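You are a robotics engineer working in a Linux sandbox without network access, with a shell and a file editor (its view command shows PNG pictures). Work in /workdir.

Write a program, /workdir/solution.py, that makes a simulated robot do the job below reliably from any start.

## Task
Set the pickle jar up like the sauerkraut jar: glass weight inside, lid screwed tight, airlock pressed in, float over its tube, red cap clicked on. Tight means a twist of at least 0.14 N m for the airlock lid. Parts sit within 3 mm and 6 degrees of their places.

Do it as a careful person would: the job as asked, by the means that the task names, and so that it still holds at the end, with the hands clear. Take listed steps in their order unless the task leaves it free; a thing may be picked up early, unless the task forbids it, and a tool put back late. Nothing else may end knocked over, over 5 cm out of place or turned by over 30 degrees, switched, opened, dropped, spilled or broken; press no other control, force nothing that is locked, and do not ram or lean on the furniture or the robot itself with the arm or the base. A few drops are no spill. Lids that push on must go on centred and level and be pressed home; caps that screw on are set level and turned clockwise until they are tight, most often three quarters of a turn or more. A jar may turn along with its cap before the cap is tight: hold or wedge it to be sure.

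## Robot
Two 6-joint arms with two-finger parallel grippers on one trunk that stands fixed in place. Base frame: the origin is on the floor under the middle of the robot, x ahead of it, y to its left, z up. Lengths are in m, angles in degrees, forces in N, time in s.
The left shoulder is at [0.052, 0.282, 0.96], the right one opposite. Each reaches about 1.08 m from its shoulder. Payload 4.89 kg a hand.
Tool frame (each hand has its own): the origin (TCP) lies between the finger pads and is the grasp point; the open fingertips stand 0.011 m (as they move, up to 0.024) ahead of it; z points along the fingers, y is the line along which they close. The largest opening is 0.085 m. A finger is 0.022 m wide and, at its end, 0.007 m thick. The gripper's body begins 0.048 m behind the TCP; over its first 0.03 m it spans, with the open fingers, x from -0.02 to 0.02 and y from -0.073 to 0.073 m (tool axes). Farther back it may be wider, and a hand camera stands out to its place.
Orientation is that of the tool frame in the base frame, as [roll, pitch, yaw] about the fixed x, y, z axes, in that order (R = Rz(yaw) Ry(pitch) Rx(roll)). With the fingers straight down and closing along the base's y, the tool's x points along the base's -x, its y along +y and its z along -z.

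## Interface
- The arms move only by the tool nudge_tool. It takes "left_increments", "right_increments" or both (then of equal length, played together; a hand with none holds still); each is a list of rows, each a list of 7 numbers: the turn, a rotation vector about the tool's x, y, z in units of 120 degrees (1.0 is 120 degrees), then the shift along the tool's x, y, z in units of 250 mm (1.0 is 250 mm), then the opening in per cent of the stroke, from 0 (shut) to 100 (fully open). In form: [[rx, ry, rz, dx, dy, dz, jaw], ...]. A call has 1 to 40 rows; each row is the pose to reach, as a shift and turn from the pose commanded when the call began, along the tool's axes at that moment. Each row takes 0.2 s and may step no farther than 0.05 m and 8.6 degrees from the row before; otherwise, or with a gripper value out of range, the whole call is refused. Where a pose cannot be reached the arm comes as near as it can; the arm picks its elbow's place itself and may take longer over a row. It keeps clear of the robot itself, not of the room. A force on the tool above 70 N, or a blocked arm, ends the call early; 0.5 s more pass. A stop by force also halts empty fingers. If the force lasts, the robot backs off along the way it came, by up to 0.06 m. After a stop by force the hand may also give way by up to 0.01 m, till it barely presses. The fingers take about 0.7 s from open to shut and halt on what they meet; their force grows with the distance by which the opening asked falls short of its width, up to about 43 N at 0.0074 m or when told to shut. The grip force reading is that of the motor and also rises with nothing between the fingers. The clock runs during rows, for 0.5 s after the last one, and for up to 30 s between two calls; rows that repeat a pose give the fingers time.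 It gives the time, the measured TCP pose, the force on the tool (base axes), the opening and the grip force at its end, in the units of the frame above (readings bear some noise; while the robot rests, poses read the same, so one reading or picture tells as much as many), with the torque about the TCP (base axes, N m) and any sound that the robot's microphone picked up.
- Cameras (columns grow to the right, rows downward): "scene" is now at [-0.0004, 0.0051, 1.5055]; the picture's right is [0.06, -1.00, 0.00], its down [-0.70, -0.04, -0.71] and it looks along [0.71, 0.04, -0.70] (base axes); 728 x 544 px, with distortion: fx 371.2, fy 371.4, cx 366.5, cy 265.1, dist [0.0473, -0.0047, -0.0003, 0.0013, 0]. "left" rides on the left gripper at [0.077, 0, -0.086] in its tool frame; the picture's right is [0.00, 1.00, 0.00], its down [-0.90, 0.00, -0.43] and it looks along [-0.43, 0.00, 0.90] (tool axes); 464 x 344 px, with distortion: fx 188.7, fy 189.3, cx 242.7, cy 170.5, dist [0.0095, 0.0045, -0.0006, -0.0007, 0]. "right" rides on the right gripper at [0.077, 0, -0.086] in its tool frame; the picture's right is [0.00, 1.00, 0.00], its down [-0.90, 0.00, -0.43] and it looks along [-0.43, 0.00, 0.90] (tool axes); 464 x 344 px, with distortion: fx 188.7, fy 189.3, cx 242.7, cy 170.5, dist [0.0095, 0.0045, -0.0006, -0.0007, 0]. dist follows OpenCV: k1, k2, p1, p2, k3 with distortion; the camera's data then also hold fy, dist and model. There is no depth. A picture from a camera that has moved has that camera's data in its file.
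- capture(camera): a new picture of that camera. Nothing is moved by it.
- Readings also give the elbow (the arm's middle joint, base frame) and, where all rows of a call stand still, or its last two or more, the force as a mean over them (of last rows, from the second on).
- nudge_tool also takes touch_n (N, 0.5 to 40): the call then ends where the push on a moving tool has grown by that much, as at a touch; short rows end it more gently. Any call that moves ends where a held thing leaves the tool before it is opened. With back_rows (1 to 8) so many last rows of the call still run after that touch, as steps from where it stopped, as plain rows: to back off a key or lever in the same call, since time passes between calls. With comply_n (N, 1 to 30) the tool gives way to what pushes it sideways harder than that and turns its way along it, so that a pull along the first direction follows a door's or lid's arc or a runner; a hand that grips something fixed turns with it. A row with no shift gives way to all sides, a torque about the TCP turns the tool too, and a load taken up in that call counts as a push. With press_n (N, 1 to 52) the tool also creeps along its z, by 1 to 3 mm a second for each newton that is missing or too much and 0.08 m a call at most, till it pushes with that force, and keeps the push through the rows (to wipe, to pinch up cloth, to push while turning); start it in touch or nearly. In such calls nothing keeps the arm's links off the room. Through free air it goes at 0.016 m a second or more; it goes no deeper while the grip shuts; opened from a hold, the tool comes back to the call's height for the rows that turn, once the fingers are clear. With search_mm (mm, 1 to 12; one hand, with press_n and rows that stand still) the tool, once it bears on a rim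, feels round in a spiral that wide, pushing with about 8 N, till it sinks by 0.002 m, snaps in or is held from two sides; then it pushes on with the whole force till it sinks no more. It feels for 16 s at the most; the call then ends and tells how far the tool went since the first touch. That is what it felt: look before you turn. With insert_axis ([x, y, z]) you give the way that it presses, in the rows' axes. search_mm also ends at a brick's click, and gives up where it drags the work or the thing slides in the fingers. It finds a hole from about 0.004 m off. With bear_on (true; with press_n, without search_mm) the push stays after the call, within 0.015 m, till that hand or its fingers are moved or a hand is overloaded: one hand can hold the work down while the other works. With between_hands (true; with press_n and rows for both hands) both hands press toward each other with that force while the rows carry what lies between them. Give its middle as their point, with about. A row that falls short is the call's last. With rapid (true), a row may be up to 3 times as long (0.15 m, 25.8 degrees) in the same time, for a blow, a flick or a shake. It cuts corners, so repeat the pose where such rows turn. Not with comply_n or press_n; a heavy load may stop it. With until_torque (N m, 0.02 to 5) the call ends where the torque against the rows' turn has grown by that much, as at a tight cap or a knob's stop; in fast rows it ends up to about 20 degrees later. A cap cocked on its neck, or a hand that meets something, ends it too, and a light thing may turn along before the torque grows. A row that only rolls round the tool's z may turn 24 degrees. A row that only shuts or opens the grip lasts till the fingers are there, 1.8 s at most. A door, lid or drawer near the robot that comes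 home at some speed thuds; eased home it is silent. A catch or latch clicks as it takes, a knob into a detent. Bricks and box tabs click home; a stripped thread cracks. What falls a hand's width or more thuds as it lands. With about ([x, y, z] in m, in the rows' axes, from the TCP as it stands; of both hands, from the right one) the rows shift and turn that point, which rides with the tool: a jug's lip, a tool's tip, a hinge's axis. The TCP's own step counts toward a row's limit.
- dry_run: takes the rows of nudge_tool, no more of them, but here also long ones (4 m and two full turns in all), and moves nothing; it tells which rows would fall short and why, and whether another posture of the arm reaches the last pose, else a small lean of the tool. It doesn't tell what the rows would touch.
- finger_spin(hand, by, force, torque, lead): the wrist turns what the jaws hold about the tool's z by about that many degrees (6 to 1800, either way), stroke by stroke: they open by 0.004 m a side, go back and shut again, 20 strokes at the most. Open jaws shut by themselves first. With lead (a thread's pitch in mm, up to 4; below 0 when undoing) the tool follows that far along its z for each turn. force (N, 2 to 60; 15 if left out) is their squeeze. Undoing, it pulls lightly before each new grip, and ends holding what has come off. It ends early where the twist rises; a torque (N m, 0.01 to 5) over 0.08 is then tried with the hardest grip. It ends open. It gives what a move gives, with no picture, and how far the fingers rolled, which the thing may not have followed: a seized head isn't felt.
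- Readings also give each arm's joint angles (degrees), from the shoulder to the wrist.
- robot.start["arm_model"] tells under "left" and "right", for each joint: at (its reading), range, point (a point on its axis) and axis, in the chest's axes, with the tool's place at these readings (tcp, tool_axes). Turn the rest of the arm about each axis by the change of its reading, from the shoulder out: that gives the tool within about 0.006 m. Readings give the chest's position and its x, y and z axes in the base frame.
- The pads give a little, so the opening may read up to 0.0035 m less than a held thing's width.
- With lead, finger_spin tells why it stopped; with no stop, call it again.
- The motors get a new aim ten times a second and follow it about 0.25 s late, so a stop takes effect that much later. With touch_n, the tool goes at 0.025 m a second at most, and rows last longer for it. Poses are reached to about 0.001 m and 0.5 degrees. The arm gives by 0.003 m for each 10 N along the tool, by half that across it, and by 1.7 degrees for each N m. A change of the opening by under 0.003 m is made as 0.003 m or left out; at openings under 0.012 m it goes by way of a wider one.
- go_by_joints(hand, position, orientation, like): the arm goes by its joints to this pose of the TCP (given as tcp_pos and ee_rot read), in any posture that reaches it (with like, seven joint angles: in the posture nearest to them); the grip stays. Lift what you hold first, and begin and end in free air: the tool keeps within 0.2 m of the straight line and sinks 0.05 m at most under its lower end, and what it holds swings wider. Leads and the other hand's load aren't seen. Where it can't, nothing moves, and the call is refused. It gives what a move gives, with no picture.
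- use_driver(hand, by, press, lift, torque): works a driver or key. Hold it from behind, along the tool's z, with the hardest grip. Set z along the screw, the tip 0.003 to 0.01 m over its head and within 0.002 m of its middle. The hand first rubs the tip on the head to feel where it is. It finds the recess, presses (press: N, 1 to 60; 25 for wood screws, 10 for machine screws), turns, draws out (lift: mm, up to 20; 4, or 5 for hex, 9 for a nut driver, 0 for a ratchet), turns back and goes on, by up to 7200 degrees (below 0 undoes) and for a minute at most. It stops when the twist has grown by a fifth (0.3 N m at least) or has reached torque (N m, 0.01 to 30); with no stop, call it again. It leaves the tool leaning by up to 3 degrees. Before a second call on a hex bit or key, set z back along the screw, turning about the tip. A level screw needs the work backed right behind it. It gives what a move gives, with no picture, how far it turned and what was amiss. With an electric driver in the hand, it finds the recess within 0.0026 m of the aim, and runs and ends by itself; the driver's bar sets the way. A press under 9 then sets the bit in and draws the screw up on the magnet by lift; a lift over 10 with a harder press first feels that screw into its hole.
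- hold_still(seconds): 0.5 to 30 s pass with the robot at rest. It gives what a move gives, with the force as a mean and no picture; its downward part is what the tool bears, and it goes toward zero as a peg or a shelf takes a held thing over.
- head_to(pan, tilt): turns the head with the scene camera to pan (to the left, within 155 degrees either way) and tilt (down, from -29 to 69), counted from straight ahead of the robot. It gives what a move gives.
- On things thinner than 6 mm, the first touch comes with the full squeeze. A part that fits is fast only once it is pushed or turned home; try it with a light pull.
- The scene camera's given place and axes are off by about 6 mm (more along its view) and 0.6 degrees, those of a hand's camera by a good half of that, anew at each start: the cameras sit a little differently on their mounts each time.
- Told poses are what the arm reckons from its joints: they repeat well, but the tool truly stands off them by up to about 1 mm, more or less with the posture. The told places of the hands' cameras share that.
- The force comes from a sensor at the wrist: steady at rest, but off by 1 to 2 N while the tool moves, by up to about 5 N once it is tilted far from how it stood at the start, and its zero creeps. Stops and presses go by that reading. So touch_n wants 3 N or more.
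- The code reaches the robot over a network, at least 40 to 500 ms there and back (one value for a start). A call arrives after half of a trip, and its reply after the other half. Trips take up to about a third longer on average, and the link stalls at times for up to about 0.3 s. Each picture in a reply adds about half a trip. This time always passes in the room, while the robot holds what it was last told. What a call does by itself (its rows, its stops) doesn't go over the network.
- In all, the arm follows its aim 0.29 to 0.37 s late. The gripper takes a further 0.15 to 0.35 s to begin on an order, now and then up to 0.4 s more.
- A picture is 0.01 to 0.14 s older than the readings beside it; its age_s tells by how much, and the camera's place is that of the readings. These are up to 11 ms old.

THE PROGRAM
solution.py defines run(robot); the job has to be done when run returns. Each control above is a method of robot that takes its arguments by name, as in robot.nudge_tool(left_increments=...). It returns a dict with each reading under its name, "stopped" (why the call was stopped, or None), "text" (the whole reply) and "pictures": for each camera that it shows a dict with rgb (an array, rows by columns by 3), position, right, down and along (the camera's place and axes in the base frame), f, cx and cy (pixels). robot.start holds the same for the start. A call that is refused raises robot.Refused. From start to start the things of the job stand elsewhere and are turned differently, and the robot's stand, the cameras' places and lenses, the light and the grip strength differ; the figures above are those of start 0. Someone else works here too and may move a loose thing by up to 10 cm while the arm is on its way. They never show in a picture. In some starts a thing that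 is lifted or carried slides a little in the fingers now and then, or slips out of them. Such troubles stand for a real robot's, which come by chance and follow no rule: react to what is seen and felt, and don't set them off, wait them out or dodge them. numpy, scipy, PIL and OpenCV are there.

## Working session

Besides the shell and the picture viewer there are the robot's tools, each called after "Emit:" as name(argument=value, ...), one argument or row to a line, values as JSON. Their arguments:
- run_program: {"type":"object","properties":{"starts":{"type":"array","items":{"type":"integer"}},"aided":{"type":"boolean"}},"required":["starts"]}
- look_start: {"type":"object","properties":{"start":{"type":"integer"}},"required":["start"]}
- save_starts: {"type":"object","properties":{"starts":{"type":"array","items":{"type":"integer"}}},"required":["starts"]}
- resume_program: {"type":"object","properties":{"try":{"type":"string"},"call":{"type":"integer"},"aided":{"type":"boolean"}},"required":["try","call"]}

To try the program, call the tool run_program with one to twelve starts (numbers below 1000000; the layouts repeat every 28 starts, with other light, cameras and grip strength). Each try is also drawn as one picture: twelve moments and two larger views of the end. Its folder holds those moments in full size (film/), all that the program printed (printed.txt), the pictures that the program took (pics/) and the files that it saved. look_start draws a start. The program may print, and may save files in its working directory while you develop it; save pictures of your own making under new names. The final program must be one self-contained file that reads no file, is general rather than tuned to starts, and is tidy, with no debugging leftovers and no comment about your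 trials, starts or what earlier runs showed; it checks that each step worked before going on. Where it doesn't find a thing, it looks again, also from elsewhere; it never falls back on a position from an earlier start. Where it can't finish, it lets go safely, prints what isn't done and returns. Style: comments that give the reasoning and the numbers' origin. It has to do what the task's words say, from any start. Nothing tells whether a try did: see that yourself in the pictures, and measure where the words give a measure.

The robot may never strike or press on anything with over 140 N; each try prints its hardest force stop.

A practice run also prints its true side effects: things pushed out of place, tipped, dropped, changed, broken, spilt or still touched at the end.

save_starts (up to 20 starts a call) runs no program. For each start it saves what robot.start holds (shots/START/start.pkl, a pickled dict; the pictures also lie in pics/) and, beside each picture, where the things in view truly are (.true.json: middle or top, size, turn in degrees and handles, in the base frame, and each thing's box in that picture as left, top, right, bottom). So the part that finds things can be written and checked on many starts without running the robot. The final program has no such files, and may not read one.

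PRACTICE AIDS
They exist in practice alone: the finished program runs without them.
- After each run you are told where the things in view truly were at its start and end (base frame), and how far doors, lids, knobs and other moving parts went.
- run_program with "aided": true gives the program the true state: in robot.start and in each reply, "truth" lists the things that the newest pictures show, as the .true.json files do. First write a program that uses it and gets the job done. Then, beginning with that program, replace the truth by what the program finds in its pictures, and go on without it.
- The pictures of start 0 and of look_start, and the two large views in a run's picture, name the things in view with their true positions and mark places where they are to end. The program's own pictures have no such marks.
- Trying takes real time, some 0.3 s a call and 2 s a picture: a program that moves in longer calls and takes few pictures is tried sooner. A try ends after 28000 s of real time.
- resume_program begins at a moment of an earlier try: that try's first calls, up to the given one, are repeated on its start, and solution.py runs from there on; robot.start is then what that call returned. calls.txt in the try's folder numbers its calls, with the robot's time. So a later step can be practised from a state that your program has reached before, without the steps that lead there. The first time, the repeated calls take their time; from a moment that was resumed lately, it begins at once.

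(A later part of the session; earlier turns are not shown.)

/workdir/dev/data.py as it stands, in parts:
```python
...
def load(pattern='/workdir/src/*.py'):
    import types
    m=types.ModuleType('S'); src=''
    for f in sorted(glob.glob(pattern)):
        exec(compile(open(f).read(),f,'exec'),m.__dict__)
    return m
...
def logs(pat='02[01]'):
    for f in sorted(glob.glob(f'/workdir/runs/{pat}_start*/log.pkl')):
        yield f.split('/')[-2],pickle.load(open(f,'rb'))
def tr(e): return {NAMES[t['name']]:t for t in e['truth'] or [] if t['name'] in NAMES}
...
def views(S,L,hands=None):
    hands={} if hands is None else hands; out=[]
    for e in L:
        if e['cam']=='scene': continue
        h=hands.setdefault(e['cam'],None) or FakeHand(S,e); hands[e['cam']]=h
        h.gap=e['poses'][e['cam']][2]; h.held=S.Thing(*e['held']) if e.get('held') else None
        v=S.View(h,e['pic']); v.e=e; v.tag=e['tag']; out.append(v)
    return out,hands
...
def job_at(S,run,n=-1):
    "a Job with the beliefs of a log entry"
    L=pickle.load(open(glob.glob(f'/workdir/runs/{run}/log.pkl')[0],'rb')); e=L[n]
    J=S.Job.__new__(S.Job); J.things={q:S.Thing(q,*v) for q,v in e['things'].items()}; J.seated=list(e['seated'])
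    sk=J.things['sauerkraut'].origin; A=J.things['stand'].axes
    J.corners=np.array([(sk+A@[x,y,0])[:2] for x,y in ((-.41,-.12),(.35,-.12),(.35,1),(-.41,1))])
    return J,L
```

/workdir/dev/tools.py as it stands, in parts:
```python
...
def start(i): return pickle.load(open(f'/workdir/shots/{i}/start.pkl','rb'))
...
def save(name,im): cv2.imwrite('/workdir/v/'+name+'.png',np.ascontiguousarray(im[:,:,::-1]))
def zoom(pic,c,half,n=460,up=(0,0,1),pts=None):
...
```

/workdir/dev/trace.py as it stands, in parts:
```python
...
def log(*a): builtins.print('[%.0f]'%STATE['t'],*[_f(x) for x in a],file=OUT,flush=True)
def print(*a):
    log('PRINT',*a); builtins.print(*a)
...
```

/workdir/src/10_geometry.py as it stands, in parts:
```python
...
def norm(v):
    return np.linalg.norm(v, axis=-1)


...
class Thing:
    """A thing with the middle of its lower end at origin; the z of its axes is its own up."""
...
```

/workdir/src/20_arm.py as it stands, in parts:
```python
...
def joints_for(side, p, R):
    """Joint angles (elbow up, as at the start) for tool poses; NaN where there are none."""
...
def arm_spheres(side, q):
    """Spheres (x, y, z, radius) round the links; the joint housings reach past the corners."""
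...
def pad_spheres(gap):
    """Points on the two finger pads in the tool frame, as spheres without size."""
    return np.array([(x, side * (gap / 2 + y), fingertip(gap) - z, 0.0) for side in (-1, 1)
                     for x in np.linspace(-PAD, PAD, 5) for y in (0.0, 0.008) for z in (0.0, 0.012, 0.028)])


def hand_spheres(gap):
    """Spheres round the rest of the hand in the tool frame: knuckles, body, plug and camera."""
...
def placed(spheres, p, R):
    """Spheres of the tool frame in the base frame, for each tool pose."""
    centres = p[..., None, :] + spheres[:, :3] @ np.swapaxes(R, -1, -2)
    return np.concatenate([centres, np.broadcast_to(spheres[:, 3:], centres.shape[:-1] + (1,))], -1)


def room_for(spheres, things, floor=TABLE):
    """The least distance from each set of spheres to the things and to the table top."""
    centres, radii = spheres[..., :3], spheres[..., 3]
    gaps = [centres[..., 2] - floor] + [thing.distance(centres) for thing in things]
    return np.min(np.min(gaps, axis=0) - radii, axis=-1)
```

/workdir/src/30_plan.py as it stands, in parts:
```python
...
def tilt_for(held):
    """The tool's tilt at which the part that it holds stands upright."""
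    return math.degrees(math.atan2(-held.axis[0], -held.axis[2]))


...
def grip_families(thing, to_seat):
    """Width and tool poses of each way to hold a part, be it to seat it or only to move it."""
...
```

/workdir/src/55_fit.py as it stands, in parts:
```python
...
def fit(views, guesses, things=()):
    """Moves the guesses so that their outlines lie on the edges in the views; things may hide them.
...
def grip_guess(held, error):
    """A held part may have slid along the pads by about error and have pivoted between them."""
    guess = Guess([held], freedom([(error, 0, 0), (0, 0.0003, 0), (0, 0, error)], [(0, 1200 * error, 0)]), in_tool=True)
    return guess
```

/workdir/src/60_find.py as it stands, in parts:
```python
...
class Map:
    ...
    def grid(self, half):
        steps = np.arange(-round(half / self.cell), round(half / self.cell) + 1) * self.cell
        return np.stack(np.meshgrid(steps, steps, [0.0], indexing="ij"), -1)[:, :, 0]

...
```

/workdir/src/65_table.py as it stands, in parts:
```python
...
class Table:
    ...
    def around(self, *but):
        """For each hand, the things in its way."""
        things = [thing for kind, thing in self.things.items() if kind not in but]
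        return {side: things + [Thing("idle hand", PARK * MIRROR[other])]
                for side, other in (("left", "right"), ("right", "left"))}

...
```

View /workdir/v/a.png

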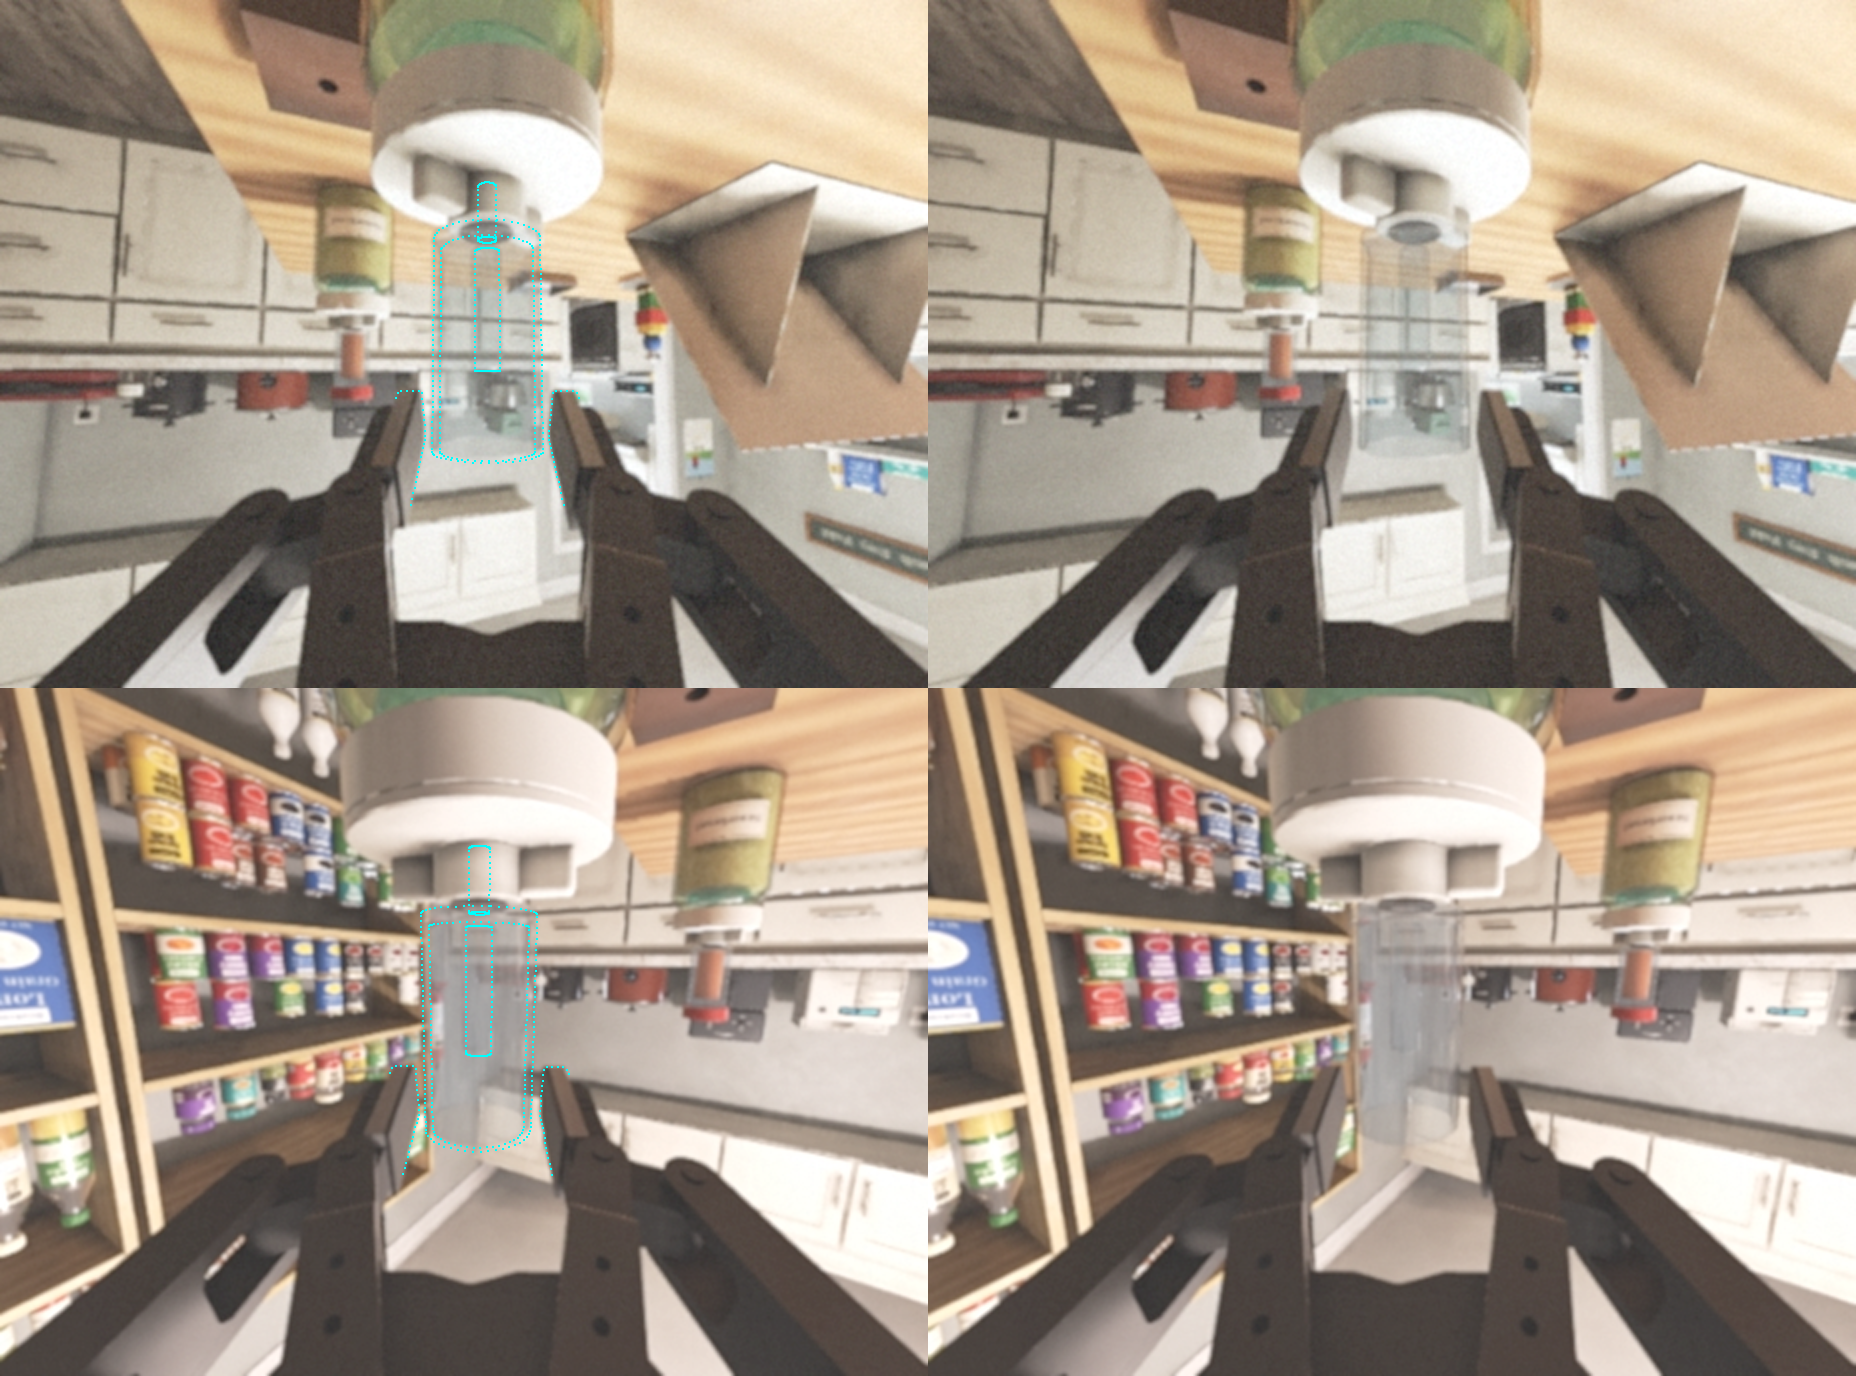

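```bash
cd /workdir && cat > dev/why.py <<'E'
import sys; sys.path.insert(0,'/workdir/dev')
from data import *
def margins(S,side,p,R,gap,things,rises,own):
    raised=p[:,None]+np.array(rises)[:,None]*S.UP
    q=S.joints_for(side,raised,R[:,None]); R=R[:,None]
    jm=np.minimum(q-S.JOINT_LOW,S.JOINT_HIGH-q).min(1)
    pads=S.room_for(S.placed(S.pad_spheres(gap),raised,R),things,floor=-np.inf).min(-1)
    hand=S.placed(S.hand_spheres(gap),raised,R)
    body=S.room_for(hand,things).min(-1); bo=S.room_for(hand,own,floor=-np.inf).min(-1)
    links=S.room_for(S.arm_spheres(side,q),[*things,*own]).min(-1)
    return jm,pads,body,bo,links,q
if __name__=='__main__':
    S=load()
    J,L=job_at(S,sys.argv[1]); kind=sys.argv[2]; th=J.things[kind]
    for k,t in J.things.items(): print(k,t.middle,t.heading if t.lying else '')
    rows=[]
    for side in S.MIRROR:
        for width,p,R in S.grip_families(th,False):
            if not len(p): continue
            jm,pads,body,bo,links,q=margins(S,side,p,R,width+0.006,J.around(kind)[side],(0,0.015,0.035,0.055),[th])
            for i in range(len(p)):
                if np.isnan(jm[i]).any(): continue
                s=min(jm[i].min()/1000,pads[i]-0.0015,body[i]-0.006,bo[i]+0.002,links[i]-0.012)
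                rows.append((s,side,width,R[i][:,2],jm[i].round(0),round(pads[i]*1e3,1),round(body[i]*1e3,1),round(bo[i]*1e3,1),round(links[i]*1e3,1)))
    for r in sorted(rows,key=lambda r:-r[0])[:12]: print('%.4f'%r[0],*r[1:])
E
python3 dev/why.py 026_start60 weight; python3 dev/why.py 025_start56 float; ls runs/026_start60 runs/026_start60/film; python3 - <<'E'
import pickle
s=pickle.load(open('/workdir/shots/0/start.pkl','rb'))
for j in s['arm_model']['right']['joints'] if 'joints' in s['arm_model']['right'] else [s['arm_model']['right']]: print(j)
E
```

```text
stand [0.9817 0.4318 0.74  ] 
sauerkraut [ 1.0867 -0.1282  0.8485] 
jar [0.7654 0.0795 0.803 ] 
lid [ 0.79   -0.1417  0.7565] 
cap [ 0.9706 -0.0562  0.746 ] 
weight [1.0337 0.1547 0.754 ] 
float [ 0.8129 -0.0607  0.7635] 
block [ 0.8876 -0.1484  0.74  ] 
airlock [ 0.8653 -0.2179  0.7575] 178.33928678568853
-0.0023 left 0.018 [ 0.5789  0.1021 -0.809 ] [ 51.  31.  21.  86.  58. 154.] 44.4 4.7 23.3 9.7
-0.0023 left 0.018 [ 0.5789  0.1021 -0.809 ] [51. 31. 21. 86. 58.  8.] 44.4 4.7 23.3 9.7
-0.0042 left 0.018 [ 0.509   0.2939 -0.809 ] [ 54.  22.   1. 103.  46. 133.] 41.9 28.3 23.3 7.8
-0.0042 left 0.018 [ 0.509   0.2939 -0.809 ] [ 54.  22.   1. 103.  46.  29.] 41.9 28.3 23.3 7.8
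-0.0077 left 0.018 [ 0.4006  0.0706 -0.9135] [ 50.  23.  -7. 112.  62. 153.] 44.5 1.6 23.6 4.3
-0.0077 left 0.018 [ 0.4006  0.0706 -0.9135] [ 50.  23.  -7. 112.  62.   9.] 44.5 1.6 23.6 4.3
-0.0082 left 0.018 [ 0.5523  0.201  -0.809 ] [ 52.  28.  14.  92.  52. 144.] 42.8 15.9 23.3 3.8
-0.0082 left 0.018 [ 0.5523  0.201  -0.809 ] [52. 28. 14. 92. 52. 18.] 42.8 15.9 23.3 3.8
-0.0108 left 0.018 [ 0.7431  0.     -0.6691] [49. 32. 33. 62. 63. -3.] 46.7 -4.8 22.6 1.3
-0.0109 left 0.018 [ 0.5878  0.     -0.809 ] [ 49.  33.  25.  82.  65. 164.] 46.7 -4.9 23.3 24.7
-0.0109 left 0.018 [ 0.5878  0.     -0.809 ] [49. 33. 25. 82. 65. -2.] 46.7 -4.9 23.3 24.7
-0.0110 left 0.018 [ 0.4067  0.     -0.9135] [ 48.  26.   3. 107.  67. 163.] 46.7 -5.0 23.6 8.1
stand [0.8814 0.5303 0.74  ] 
sauerkraut [ 0.989  -0.0294  0.8485] 
jar [0.8103 0.1154 0.803 ] 
cap [ 0.6275 -0.1158  0.746 ] 
block [ 0.7896 -0.0494  0.74  ] 
lid [0.8103 0.1154 0.8693] 
airlock [0.8103 0.1154 0.912 ] 
float [0.9239 0.0679 0.7515] 10.906747709403678
-0.0107 right 0.023 [ 0.491   0.0946 -0.866 ] [57. 33. 25. 89. 64.  2.] 49.8 -4.7 18.8 39.3
-0.0107 left 0.023 [ 0.491   0.0946 -0.866 ] [58. 42. 42. 83. 56. 16.] 49.8 -4.7 18.8 15.5
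-0.0107 right 0.023 [ 0.491   0.0946 -0.866 ] [ 57.  33.  25.  89.  64. 160.] 49.8 -4.7 18.8 39.3
-0.0107 left 0.023 [ 0.491   0.0946 -0.866 ] [ 58.  42.  42.  83.  56. 146.] 49.8 -4.7 18.8 15.5
-0.0124 left 0.023 [ 0.0329 -0.1705 -0.9848] [ 51.  32.   8. 117.  61.  14.] 50.6 16.2 24.3 -0.4
-0.0132 left 0.023 [ 0.0329 -0.1705 -0.9848] [ 51.  32.   8. 117.  61. 148.] 50.6 -7.2 24.3 -0.4
-0.0178 left 0.047 [ 0.0393 -0.2042 -0.9781] [ 51.  33.  11. 120.  59. 103.] 45.7 7.8 19.5 -5.8
-0.0178 left 0.047 [ 0.0393 -0.2042 -0.9781] [ 51.  33.  11. 120.  59.  59.] 45.7 4.1 19.5 -5.8
-0.0260 left 0.023 [ 0.2541  0.049  -0.9659] [ 56.  38.  25. 108.  63. 145.] 50.3 5.5 21.0 -14.0
-0.0260 left 0.023 [ 0.2541  0.049  -0.9659] [ 56.  38.  25. 108.  63.  17.] 50.3 12.0 21.0 -14.0
-0.0478 left 0.047 [ 0.1406 -0.7297 -0.6691] [42. 38. 38. 95. 24. 62.] 41.9 -10.3 19.5 -35.8
-0.0550 left 0.047 [ 0.1112 -0.5772 -0.809 ] [ 45.  39.  34. 104.  36. 100.] 42.7 -9.2 20.2 -43.0
runs/026_start60:
calls.txt
film
film.png
log.pkl
out.txt
pics
printed.txt
solution.py

runs/026_start60/film:
00_0s.png
01_21s.png
02_42s.png
03_67s.png
04_89s.png
05_112s.png
06_133s.png
07_182s.png
08_233s.png
09_261s.png
10_326s.png
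11_383s.png
{'at': [6.07, -3.13, 0.0, 101.86, 98.71, 89.97, 6.1], 'range': [[-170.0, 170.0], [-95.0, 112.0], [0.0, 0.0], [2.0, 164.0], [-66.0, 273.0], [-170.0, 170.0], [-175.0, 175.0]], 'point': [[0.06, -0.42, 0.0], [0.0454, -0.2828, 0.0], [0.0454, -0.2828, 0.0], [0.0362, -0.4155, 0.4244], [0.4215, -0.3745, 0.3649], [0.408, -0.2483, 0.3649], [0.5074, -0.2376, 0.2649]], 'axis': [[0.0, 0.0, 1.0], [-0.1057, 0.9944, 0.0], [0.0, 0.0, 0.0], [-0.1057, 0.9944, 0.0], [0.1057, -0.9944, 0.0], [-0.9944, -0.1057, 0.0003], [-0.0003, 0.0005, -1.0]], 'slides': [False, False, False, False, False, False, False], 'tcp': [0.5074, -0.2376, 0.1228], 'tool_axes': [[-1.0, 0.0005, 0.0003], [0.0005, 1.0, 0.0005], [-0.0003, 0.0005, -1.0]]}
```

```bash
cd /workdir && cat dev/t_fallen.py; grep -h "MOVED\|missed\|left the" runs/02[0156]_*/out.txt | head -30; cat runs/026_start60/printed.txt | tail -20 | cut -c1-600
```

```text
import sys; sys.path.insert(0,'/workdir/dev')
from data import *
from multiprocessing import Pool
S=load()
def one(i):
    W=world(S,i); rng=np.random.default_rng(i); out=[]; J=S.Job.__new__(S.Job)
    sk=W['sauerkraut'].origin; A=W['stand'].axes
    J.corners=np.array([(sk+A@[x,y,0])[:2] for x,y in ((-.41,-.12),(.35,-.12),(.35,1),(-.41,1))])
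    order=list(S.SEATS)
    for k in order:
        J.things={q:t for q,t in W.items() if q not in order[:order.index(k)+1]}; J.seated=[]
        for q in order[:order.index(k)]: J.seat(q)
        n=0
        while n<(4 if k in('float','airlock') else 2):
            spot=W[k].middle+rng.random()*(W['jar'].origin-W[k].middle)+np.r_[rng.normal(size=2)*0.05,0]
            th=list(S.poses_on_table(k))[-1][0].moved(spot,rng.random()*360 if k in('float','airlock') else 0)
            if S.room_for(th.spheres(),J.things.values(),-9)<0.001 or S.within(J.corners,spot)<0.02: continue
            n+=1; J.things[k]=th; Ar=J.around(k); g=S.best_transfer(th,J.things['jar'],Ar); r='direct'
            if not g or g.cost>=S.DEAR:
                G=sorted([g for side in S.MIRROR for g in S.grips(th,side,Ar[side],False)],key=lambda g:g.cost)
                r='move' if G else 'dear' if g else 'NONE'
            d={q:round(float(S.room_for(th.spheres(),[t],-9)),3) for q,t in J.things.items() if q!=k}; near=min(d,key=d.get)
            out.append((i,k,r,near,d[near],th)); del J.things[k]
    return [(*o[:5],o[5].origin,o[5].axes) for o in out]
if __name__=='__main__':
    R=sum(Pool(2).map(one,range(28)),[]); pickle.dump(R,open('/tmp/F.pkl','wb'))
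    for k in S.SEATS:
        print(k,{r:sum(x[1:3]==(k,r) for x in R) for r in('direct','move','dear','NONE')},[(x[0],x[3],x[4]) for x in R if x[1:3]==(k,'NONE')])
   JAR MOVED [-0.0022 -0.0013]
   MOVED cap [ 0.005 -0.006  0.   ]
   MOVED cap [ 0.062 -0.067  0.   ]
   [324] stopped in row 7 (left hand): the held thing left the tool; the commanded pose is now the measured one
TROUBLE put_float the float left the fingers
   JAR MOVED [0.054 0.007]
   MOVED airlock [ 0.0031  0.0001 -0.0002]
   MOVED airlock [-0.057  0.054  0.   ]
   MOVED airlock [-0.0025 -0.0019  0.0003]
   JAR MOVED [-0.0024  0.0006]
[80] EVENT stopped in row 6 (left hand): the held thing left the tool; the commanded pose is now the measured one
[80] PRINT Setting the weight: the weight left the fingers.
[452] EVENT heard: thud ; stopped in row 8 (right hand): the held thing left the tool; the commanded pose is now the measured one
[452] PRINT Setting the float: the float left the fingers.
[352]   MOVED airlock 0.066
[75]   MOVED weight 0.06825
[75]   MOVED weight 0.07006
[430] EVENT stopped in row 3 (left hand): the held thing left the tool; the commanded pose is now the measured one
[430] PRINT Setting the airlock: stopped in row 3 (left hand): the held thing left the tool; the commanded pose is now the measured one.
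[601] EVENT stopped in row 3 (left hand): the held thing left the tool; the commanded pose is now the measured one
[601] PRINT Setting the airlock: stopped in row 3 (left hand): the held thing left the tool; the commanded pose is now the measured one.
[703] EVENT stopped in row 3 (left hand): the held thing left the tool; the commanded pose is now the measured one
[703] PRINT Setting the airlock: stopped in row 3 (left hand): the held thing left the tool; the commanded pose is now the measured one.
[90] EVENT stopped in row 10 (left hand): the held thing left the tool; the commanded pose is now the measured one
[90] PRINT Setting the weight: the weight left the fingers.
[208]   MOVED lid 0.062
[86] missed weight (6.641e-05 -0.0004148 0.0003526)
[92]   MOVED weight 0.09456
[243]   MOVED jar 0.01705
[470] EVENT stopped in row 3 (left hand): the held thing left the tool; the commanded pose is now the measured one
Setting the weight: there is no way to get at the weight.
Setting the weight: there is no way to get at the weight.
Setting the weight: there is no way to get at the weight.
Setting the weight: there is no way to get at the weight.
Setting the weight: there is no way to get at the weight.
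Not done: glass weight inside, lid screwed tight, airlock pressed in, float over its tube, red cap clicked on.
```

View /workdir/runs/026_start60/film/04_89s.png

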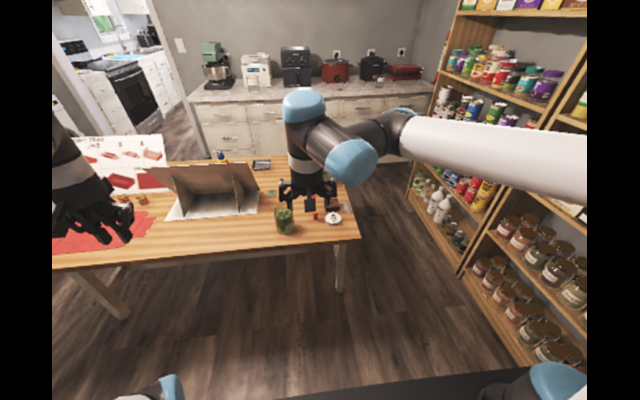

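```bash
cd /workdir && grep -v turn runs/026_start62/out.txt | awk -F'[][]' '$2>=262 && $2<=385' | cut -c1-120; echo; grep -v turn runs/026_start59/out.txt | awk -F'[][]' '$2>=400' | cut -c1-120 | awk 'NR<12 || NR>28'; echo; grep -h "HELD cap\|probe cap" runs/026_start{57,58,62,63,68}/out.txt | cut -c1-100
```

```text
[269] look airlock (0.3701 0.4095)
[269]   ERR airlock (0.5 -1.1) 
[281] gripped airlock left tilt 60 w 0.035
[293] grip airlock 0.2758 0.388 (-0.6972 0.7737 -0.9088 0.2454)
[293] look jar (0.5115 0.5009)
[293]   ERR jar+ (2.1 0.4) 
[293]   HELD airlock (-0.4 0.6 5.3) tilt 0 0.748 BIG
[304] grip airlock 0.3468 0.4014 (0.2027 -0.938 0.78 0.2594)
[304] look jar (0.4847 0.4875)
[304]   ERR jar+ (2 0.4) 
[304]   HELD airlock (-0.5 0.4 5.2) tilt 1 0.3557 BIG
[314] probe airlock (0 0 0) 0.1512
[318] probe airlock (-0.001 -0.001732 0) 0.1512
[322] probe airlock (0.001 -0.001732 0) 0.1512
[326] probe airlock (0.002 0 0) 0.1511
[330] probe airlock (0.001 0.001732 0) 0.151
[334] probe airlock (-0.001 0.001732 0) 0.1511
[339] probe airlock (-0.002 0 0) 0.1346
[345] EVENT heard: snap
[349] press 30.9 True
[354] look jar (0.4002 0.415)
[354]   ERR jar+ (1.7 0.8) 
[365] look float (0.5144 0.7205)
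[365]   ERR float (1.5 -1) 
[378] gripped float left tilt 24 w 0.023

[404] look cap (0.8212 0.7674)
[404]   ERR cap (1.1 0.4) 
[416] gripped cap left tilt 12 w 0.041
[427] grip cap 0.6292 0.7077 (0.1335 0.09416 -1.197 0.2544)
[427] look jar (0.4127 0.4683)
[427]   ERR jar+ (-0.6 0.5) 
[427]   HELD cap (1.9 0.3 -1.6) tilt 1 0.677 BIG
[436] probe cap (0 0 0) 0.2126
[441] probe cap (-0.00055 -0.0009526 0) 0.2128
[443] probe cap (0.00055 -0.0009526 0) 0.2128
[447] probe cap (0.0011 0 0) 0.2125
[519] probe cap (-0.00055 -0.002858 0) 0.2127
[523] probe cap (0.00055 -0.002858 0) 0.213
[528] probe cap (0.0022 -0.001905 0) 0.2126
[532] probe cap (0.00275 -0.0009526 0) 0.205
[536] EVENT heard: snap
[540] press 18.8 True
[544] look jar (0.4021 0.5006)
[544]   ERR jar+ (-0 0.3) 
[550] PRINT The pickle jar is set up.
[550] END cpu 39

[460]   HELD cap (0.1 0 -0.7) tilt 0 0.527 
[471] probe cap (0 0 0) 0.2137
[476] probe cap (-0.00055 -0.0009526 0) 0.2138
[478] probe cap (0.00055 -0.0009526 0) 0.2139
[482] probe cap (0.0011 0 0) 0.2059
[408]   HELD cap (-0.3 -0.9 -0.6) tilt 0 0.03495 
[417] probe cap (0 0 0) 0.2138
[422] probe cap (-0.00055 -0.0009526 0) 0.2139
[426] probe cap (0.00055 -0.0009526 0) 0.214
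[430] probe cap (0.0011 0 0) 0.2061
[440]   HELD cap (2.4 0.4 -0.3) tilt 0 0.3659 
[451] probe cap (0 0 0) 0.2142
[455] probe cap (-0.00055 -0.0009526 0) 0.2143
[459] probe cap (0.00055 -0.0009526 0) 0.2142
[464] probe cap (0.0011 0 0) 0.2066
[495]   HELD cap (0.8 -0.8 -1.3) tilt 0 0.5706 
[506] probe cap (0 0 0) 0.2133
[510] probe cap (-0.00055 -0.0009526 0) 0.2132
[515] probe cap (0.00055 -0.0009526 0) 0.2052
[461]   HELD cap (0.3 -1 -0.1) tilt 0 0.3534 
[474] probe cap (0 0 0) 0.2135
[478] probe cap (-0.00055 -0.0009526 0) 0.2139
[483] probe cap (0.00055 -0.0009526 0) 0.2061
```

```bash
cd /workdir && cat > dev/t_slide.py <<'E'
import sys; sys.path.insert(0,'/workdir/dev')
from data import *
S=load(); rows=[]
for name,L in logs(sys.argv[1]):
    for a,b in zip(L,L[1:]):
        if b['held'] and not a['held'] and a['cam']==b['cam']:
            k=b['held'][0]; Ta,Tb=tr(a),tr(b)
            if k not in Ta or k not in Tb: continue
            pa,Ra,_=a['poses'][a['cam']]; pb,Rb,_=b['poses'][b['cam']]; h=S.Thing(*b['held'])
            # true middle in the tool frame now, less the belief
            d=Rb.T@(np.array(Tb[k]['centre'])-pb)-h.middle
            rows.append((name,k,(d*1e3).round(1),Tb[k]['tilt'],round(S.tilt_for(h))))
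for k in S.SEATS:
    D=np.array([r[2] for r in rows if r[1]==k]); print(k,len(D),'mean',D.mean(0).round(2),'sd',D.std(0).round(2))
    for r in rows:
        if r[1]==k and (np.linalg.norm(r[2])>2.2 or r[3]>1): print('   ',*r)
E
python3 dev/t_slide.py '02[56]'
```

```text
weight 13 mean [-0.21 -0.07  0.12] sd [0.62 0.69 0.84]
    026_start57 weight [ 0.8 -0.1  2.6] 1 12
lid 13 mean [-0.11 -0.09 -1.02] sd [0.59 0.45 1.89]
    026_start67 lid [-0.2 -0.3 -7.5] 1 0
airlock 13 mean [ 0.18 -0.27 -0.01] sd [0.85 0.51 0.53]
    026_start62 airlock [ 2.3 -0.4  0.3] 0 60
float 10 mean [ 0.09  0.07 -0.15] sd [0.64 0.42 0.56]
    026_start59 float [ 1.   0.2 -1.6] 4 36
cap 10 mean [ 0.24  0.01 -0.75] sd [0.86 0.61 0.98]
    026_start59 cap [ 0.4 -0.6 -3.2] 1 12
    026_start62 cap [ 1.7 -0.3 -1.6] 0 24
```

```bash
cd /workdir && cat > dev/t_grip.py <<'E'
import sys; sys.path.insert(0,'/workdir/dev')
from data import *
S=load(); rows=[]
for name,L in logs(sys.argv[1]):
    for a,b in zip(L,L[1:]):
        if b['held'] and not a['held'] and a['cam']==b['cam']:
            k=b['held'][0]; Tb=tr(b)
            if k not in Tb: continue
            v=views(S,[b])[0][0]; v.hand.mount=S.Thing('camera',*b['mount']); h=v.hand.held
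            true=v.R.T@(np.array(Tb[k]['centre'])-v.p)
            G=[S.grip_guess(S.Thing(k,h.origin,h.axes),e) for e in (0.0004,0.003)]
            for g in G: S.fit([v],[g])
            er=[((t.middle-true)*1e3) for t in (h,G[0].things[0],G[1].things[0])]
            rows.append((k,name,G[1].support-G[0].support,er,G[0].support))
for k in S.SEATS:
    print(k,'rms',[np.sqrt((np.array([r[3][j] for r in rows if r[0]==k])**2).mean(0)).round(2) for j in range(3)])
    print('    ',' '.join('%+.2f:%.1f/%.1f/%.1f'%(r[2],*map(np.linalg.norm,r[3])) for r in sorted(rows,key=lambda r:-r[2]) if r[0]==k))
E
python3 dev/t_grip.py '02[56]'
```

```text
weight rms [array([0.65, 0.69, 0.85]), array([0.63, 0.66, 0.69]), array([0.92, 0.67, 1.05])]
     +0.08:2.7/1.8/1.7 +0.06:1.1/0.9/1.5 +0.05:0.9/0.6/0.9 +0.04:0.9/1.2/2.0 +0.04:0.5/0.4/0.7 +0.03:1.0/1.3/1.9 +0.03:1.9/1.9/2.9 +0.02:0.5/0.6/0.5 +0.02:1.2/1.0/1.5 +0.01:1.3/1.2/1.2 +0.01:1.3/1.2/1.4 +0.01:0.5/0.6/1.6 -0.00:0.8/0.9/0.8
lid rms [array([0.6 , 0.46, 2.14]), array([0.78, 0.5 , 1.72]), array([0.55, 0.51, 0.41])]
     +0.28:7.5/6.4/0.5 +0.00:1.2/0.6/0.6 +0.00:0.9/0.8/0.8 +0.00:1.8/1.7/1.7 +0.00:0.5/0.8/0.9 +0.00:0.6/0.6/0.6 +0.00:0.5/0.4/0.4 +0.00:0.2/0.2/0.2 -0.00:0.7/0.7/0.7 -0.00:1.1/1.3/1.3 -0.00:1.3/0.7/0.6 -0.00:0.8/0.8/0.7 -0.00:0.8/0.8/0.8
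airlock rms [array([0.86, 0.57, 0.52]), array([0.9 , 0.64, 0.53]), array([2.08, 0.66, 2.16])]
     +0.11:2.3/2.1/5.3 +0.04:1.4/1.2/3.0 +0.03:1.0/1.3/1.9 +0.03:0.7/1.0/5.5 +0.02:0.3/1.2/2.0 +0.02:1.4/1.7/3.5 +0.02:1.1/1.2/1.9 +0.01:0.9/0.6/0.2 +0.01:0.5/0.6/0.9 +0.00:0.3/0.3/0.3 -0.00:0.9/1.2/3.7 -0.00:0.9/1.0/1.1 -0.01:1.5/1.5/3.9
float rms [array([0.66, 0.44, 0.57]), array([0.52, 0.47, 0.54]), array([0.93, 0.48, 1.69])]
     +0.17:1.9/1.6/2.1 +0.08:0.8/0.6/2.7 +0.07:0.5/0.6/3.9 +0.03:0.8/0.7/1.7 +0.02:0.7/1.0/1.5 +0.02:1.2/1.3/1.7 +0.02:1.1/0.6/0.8 +0.01:0.5/0.5/1.4 -0.00:0.6/0.5/1.5 -0.00:0.8/0.6/0.5
cap rms [array([0.87, 0.6 , 1.22]), array([0.94, 0.61, 0.95]), array([0.7 , 0.61, 1.04])]
     +0.08:3.2/2.5/0.8 +0.03:1.2/1.2/2.4 +0.03:0.9/1.2/1.0 +0.03:2.0/1.7/2.1 +0.02:2.4/2.4/1.2 +0.01:0.7/0.8/0.6 +0.01:0.5/0.4/0.7 +0.01:1.2/1.2/1.4 +0.00:1.1/1.0/1.2 -0.02:0.8/1.0/1.4
```

```bash
cd /workdir && cat > /tmp/a.py <<'E'
import sys; sys.path.insert(0,'/workdir/dev')
from data import *
S=load()
L=pickle.load(open('/workdir/runs/025_start56/log.pkl','rb')); ims=[]
for e in L:
    T=tr(e)
    if 'float' in T and T['float']['tilt']>60 and len(ims)<18:
        t=T['float']; ims.append(zoom(e['pic'],t['centre'],0.045,n=230)); last=t
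print(last)
save('a',grid(ims,6))
E
python3 /tmp/a.py
```

```text
{'name': 'airlock float', 'centre': [0.926, 0.067, 0.751], 'size': [0.023, 0.023, 0.047], 'yaw': 97.0, 'tilt': 89, 'foot_top_z': [0.736, 0.767]}
```

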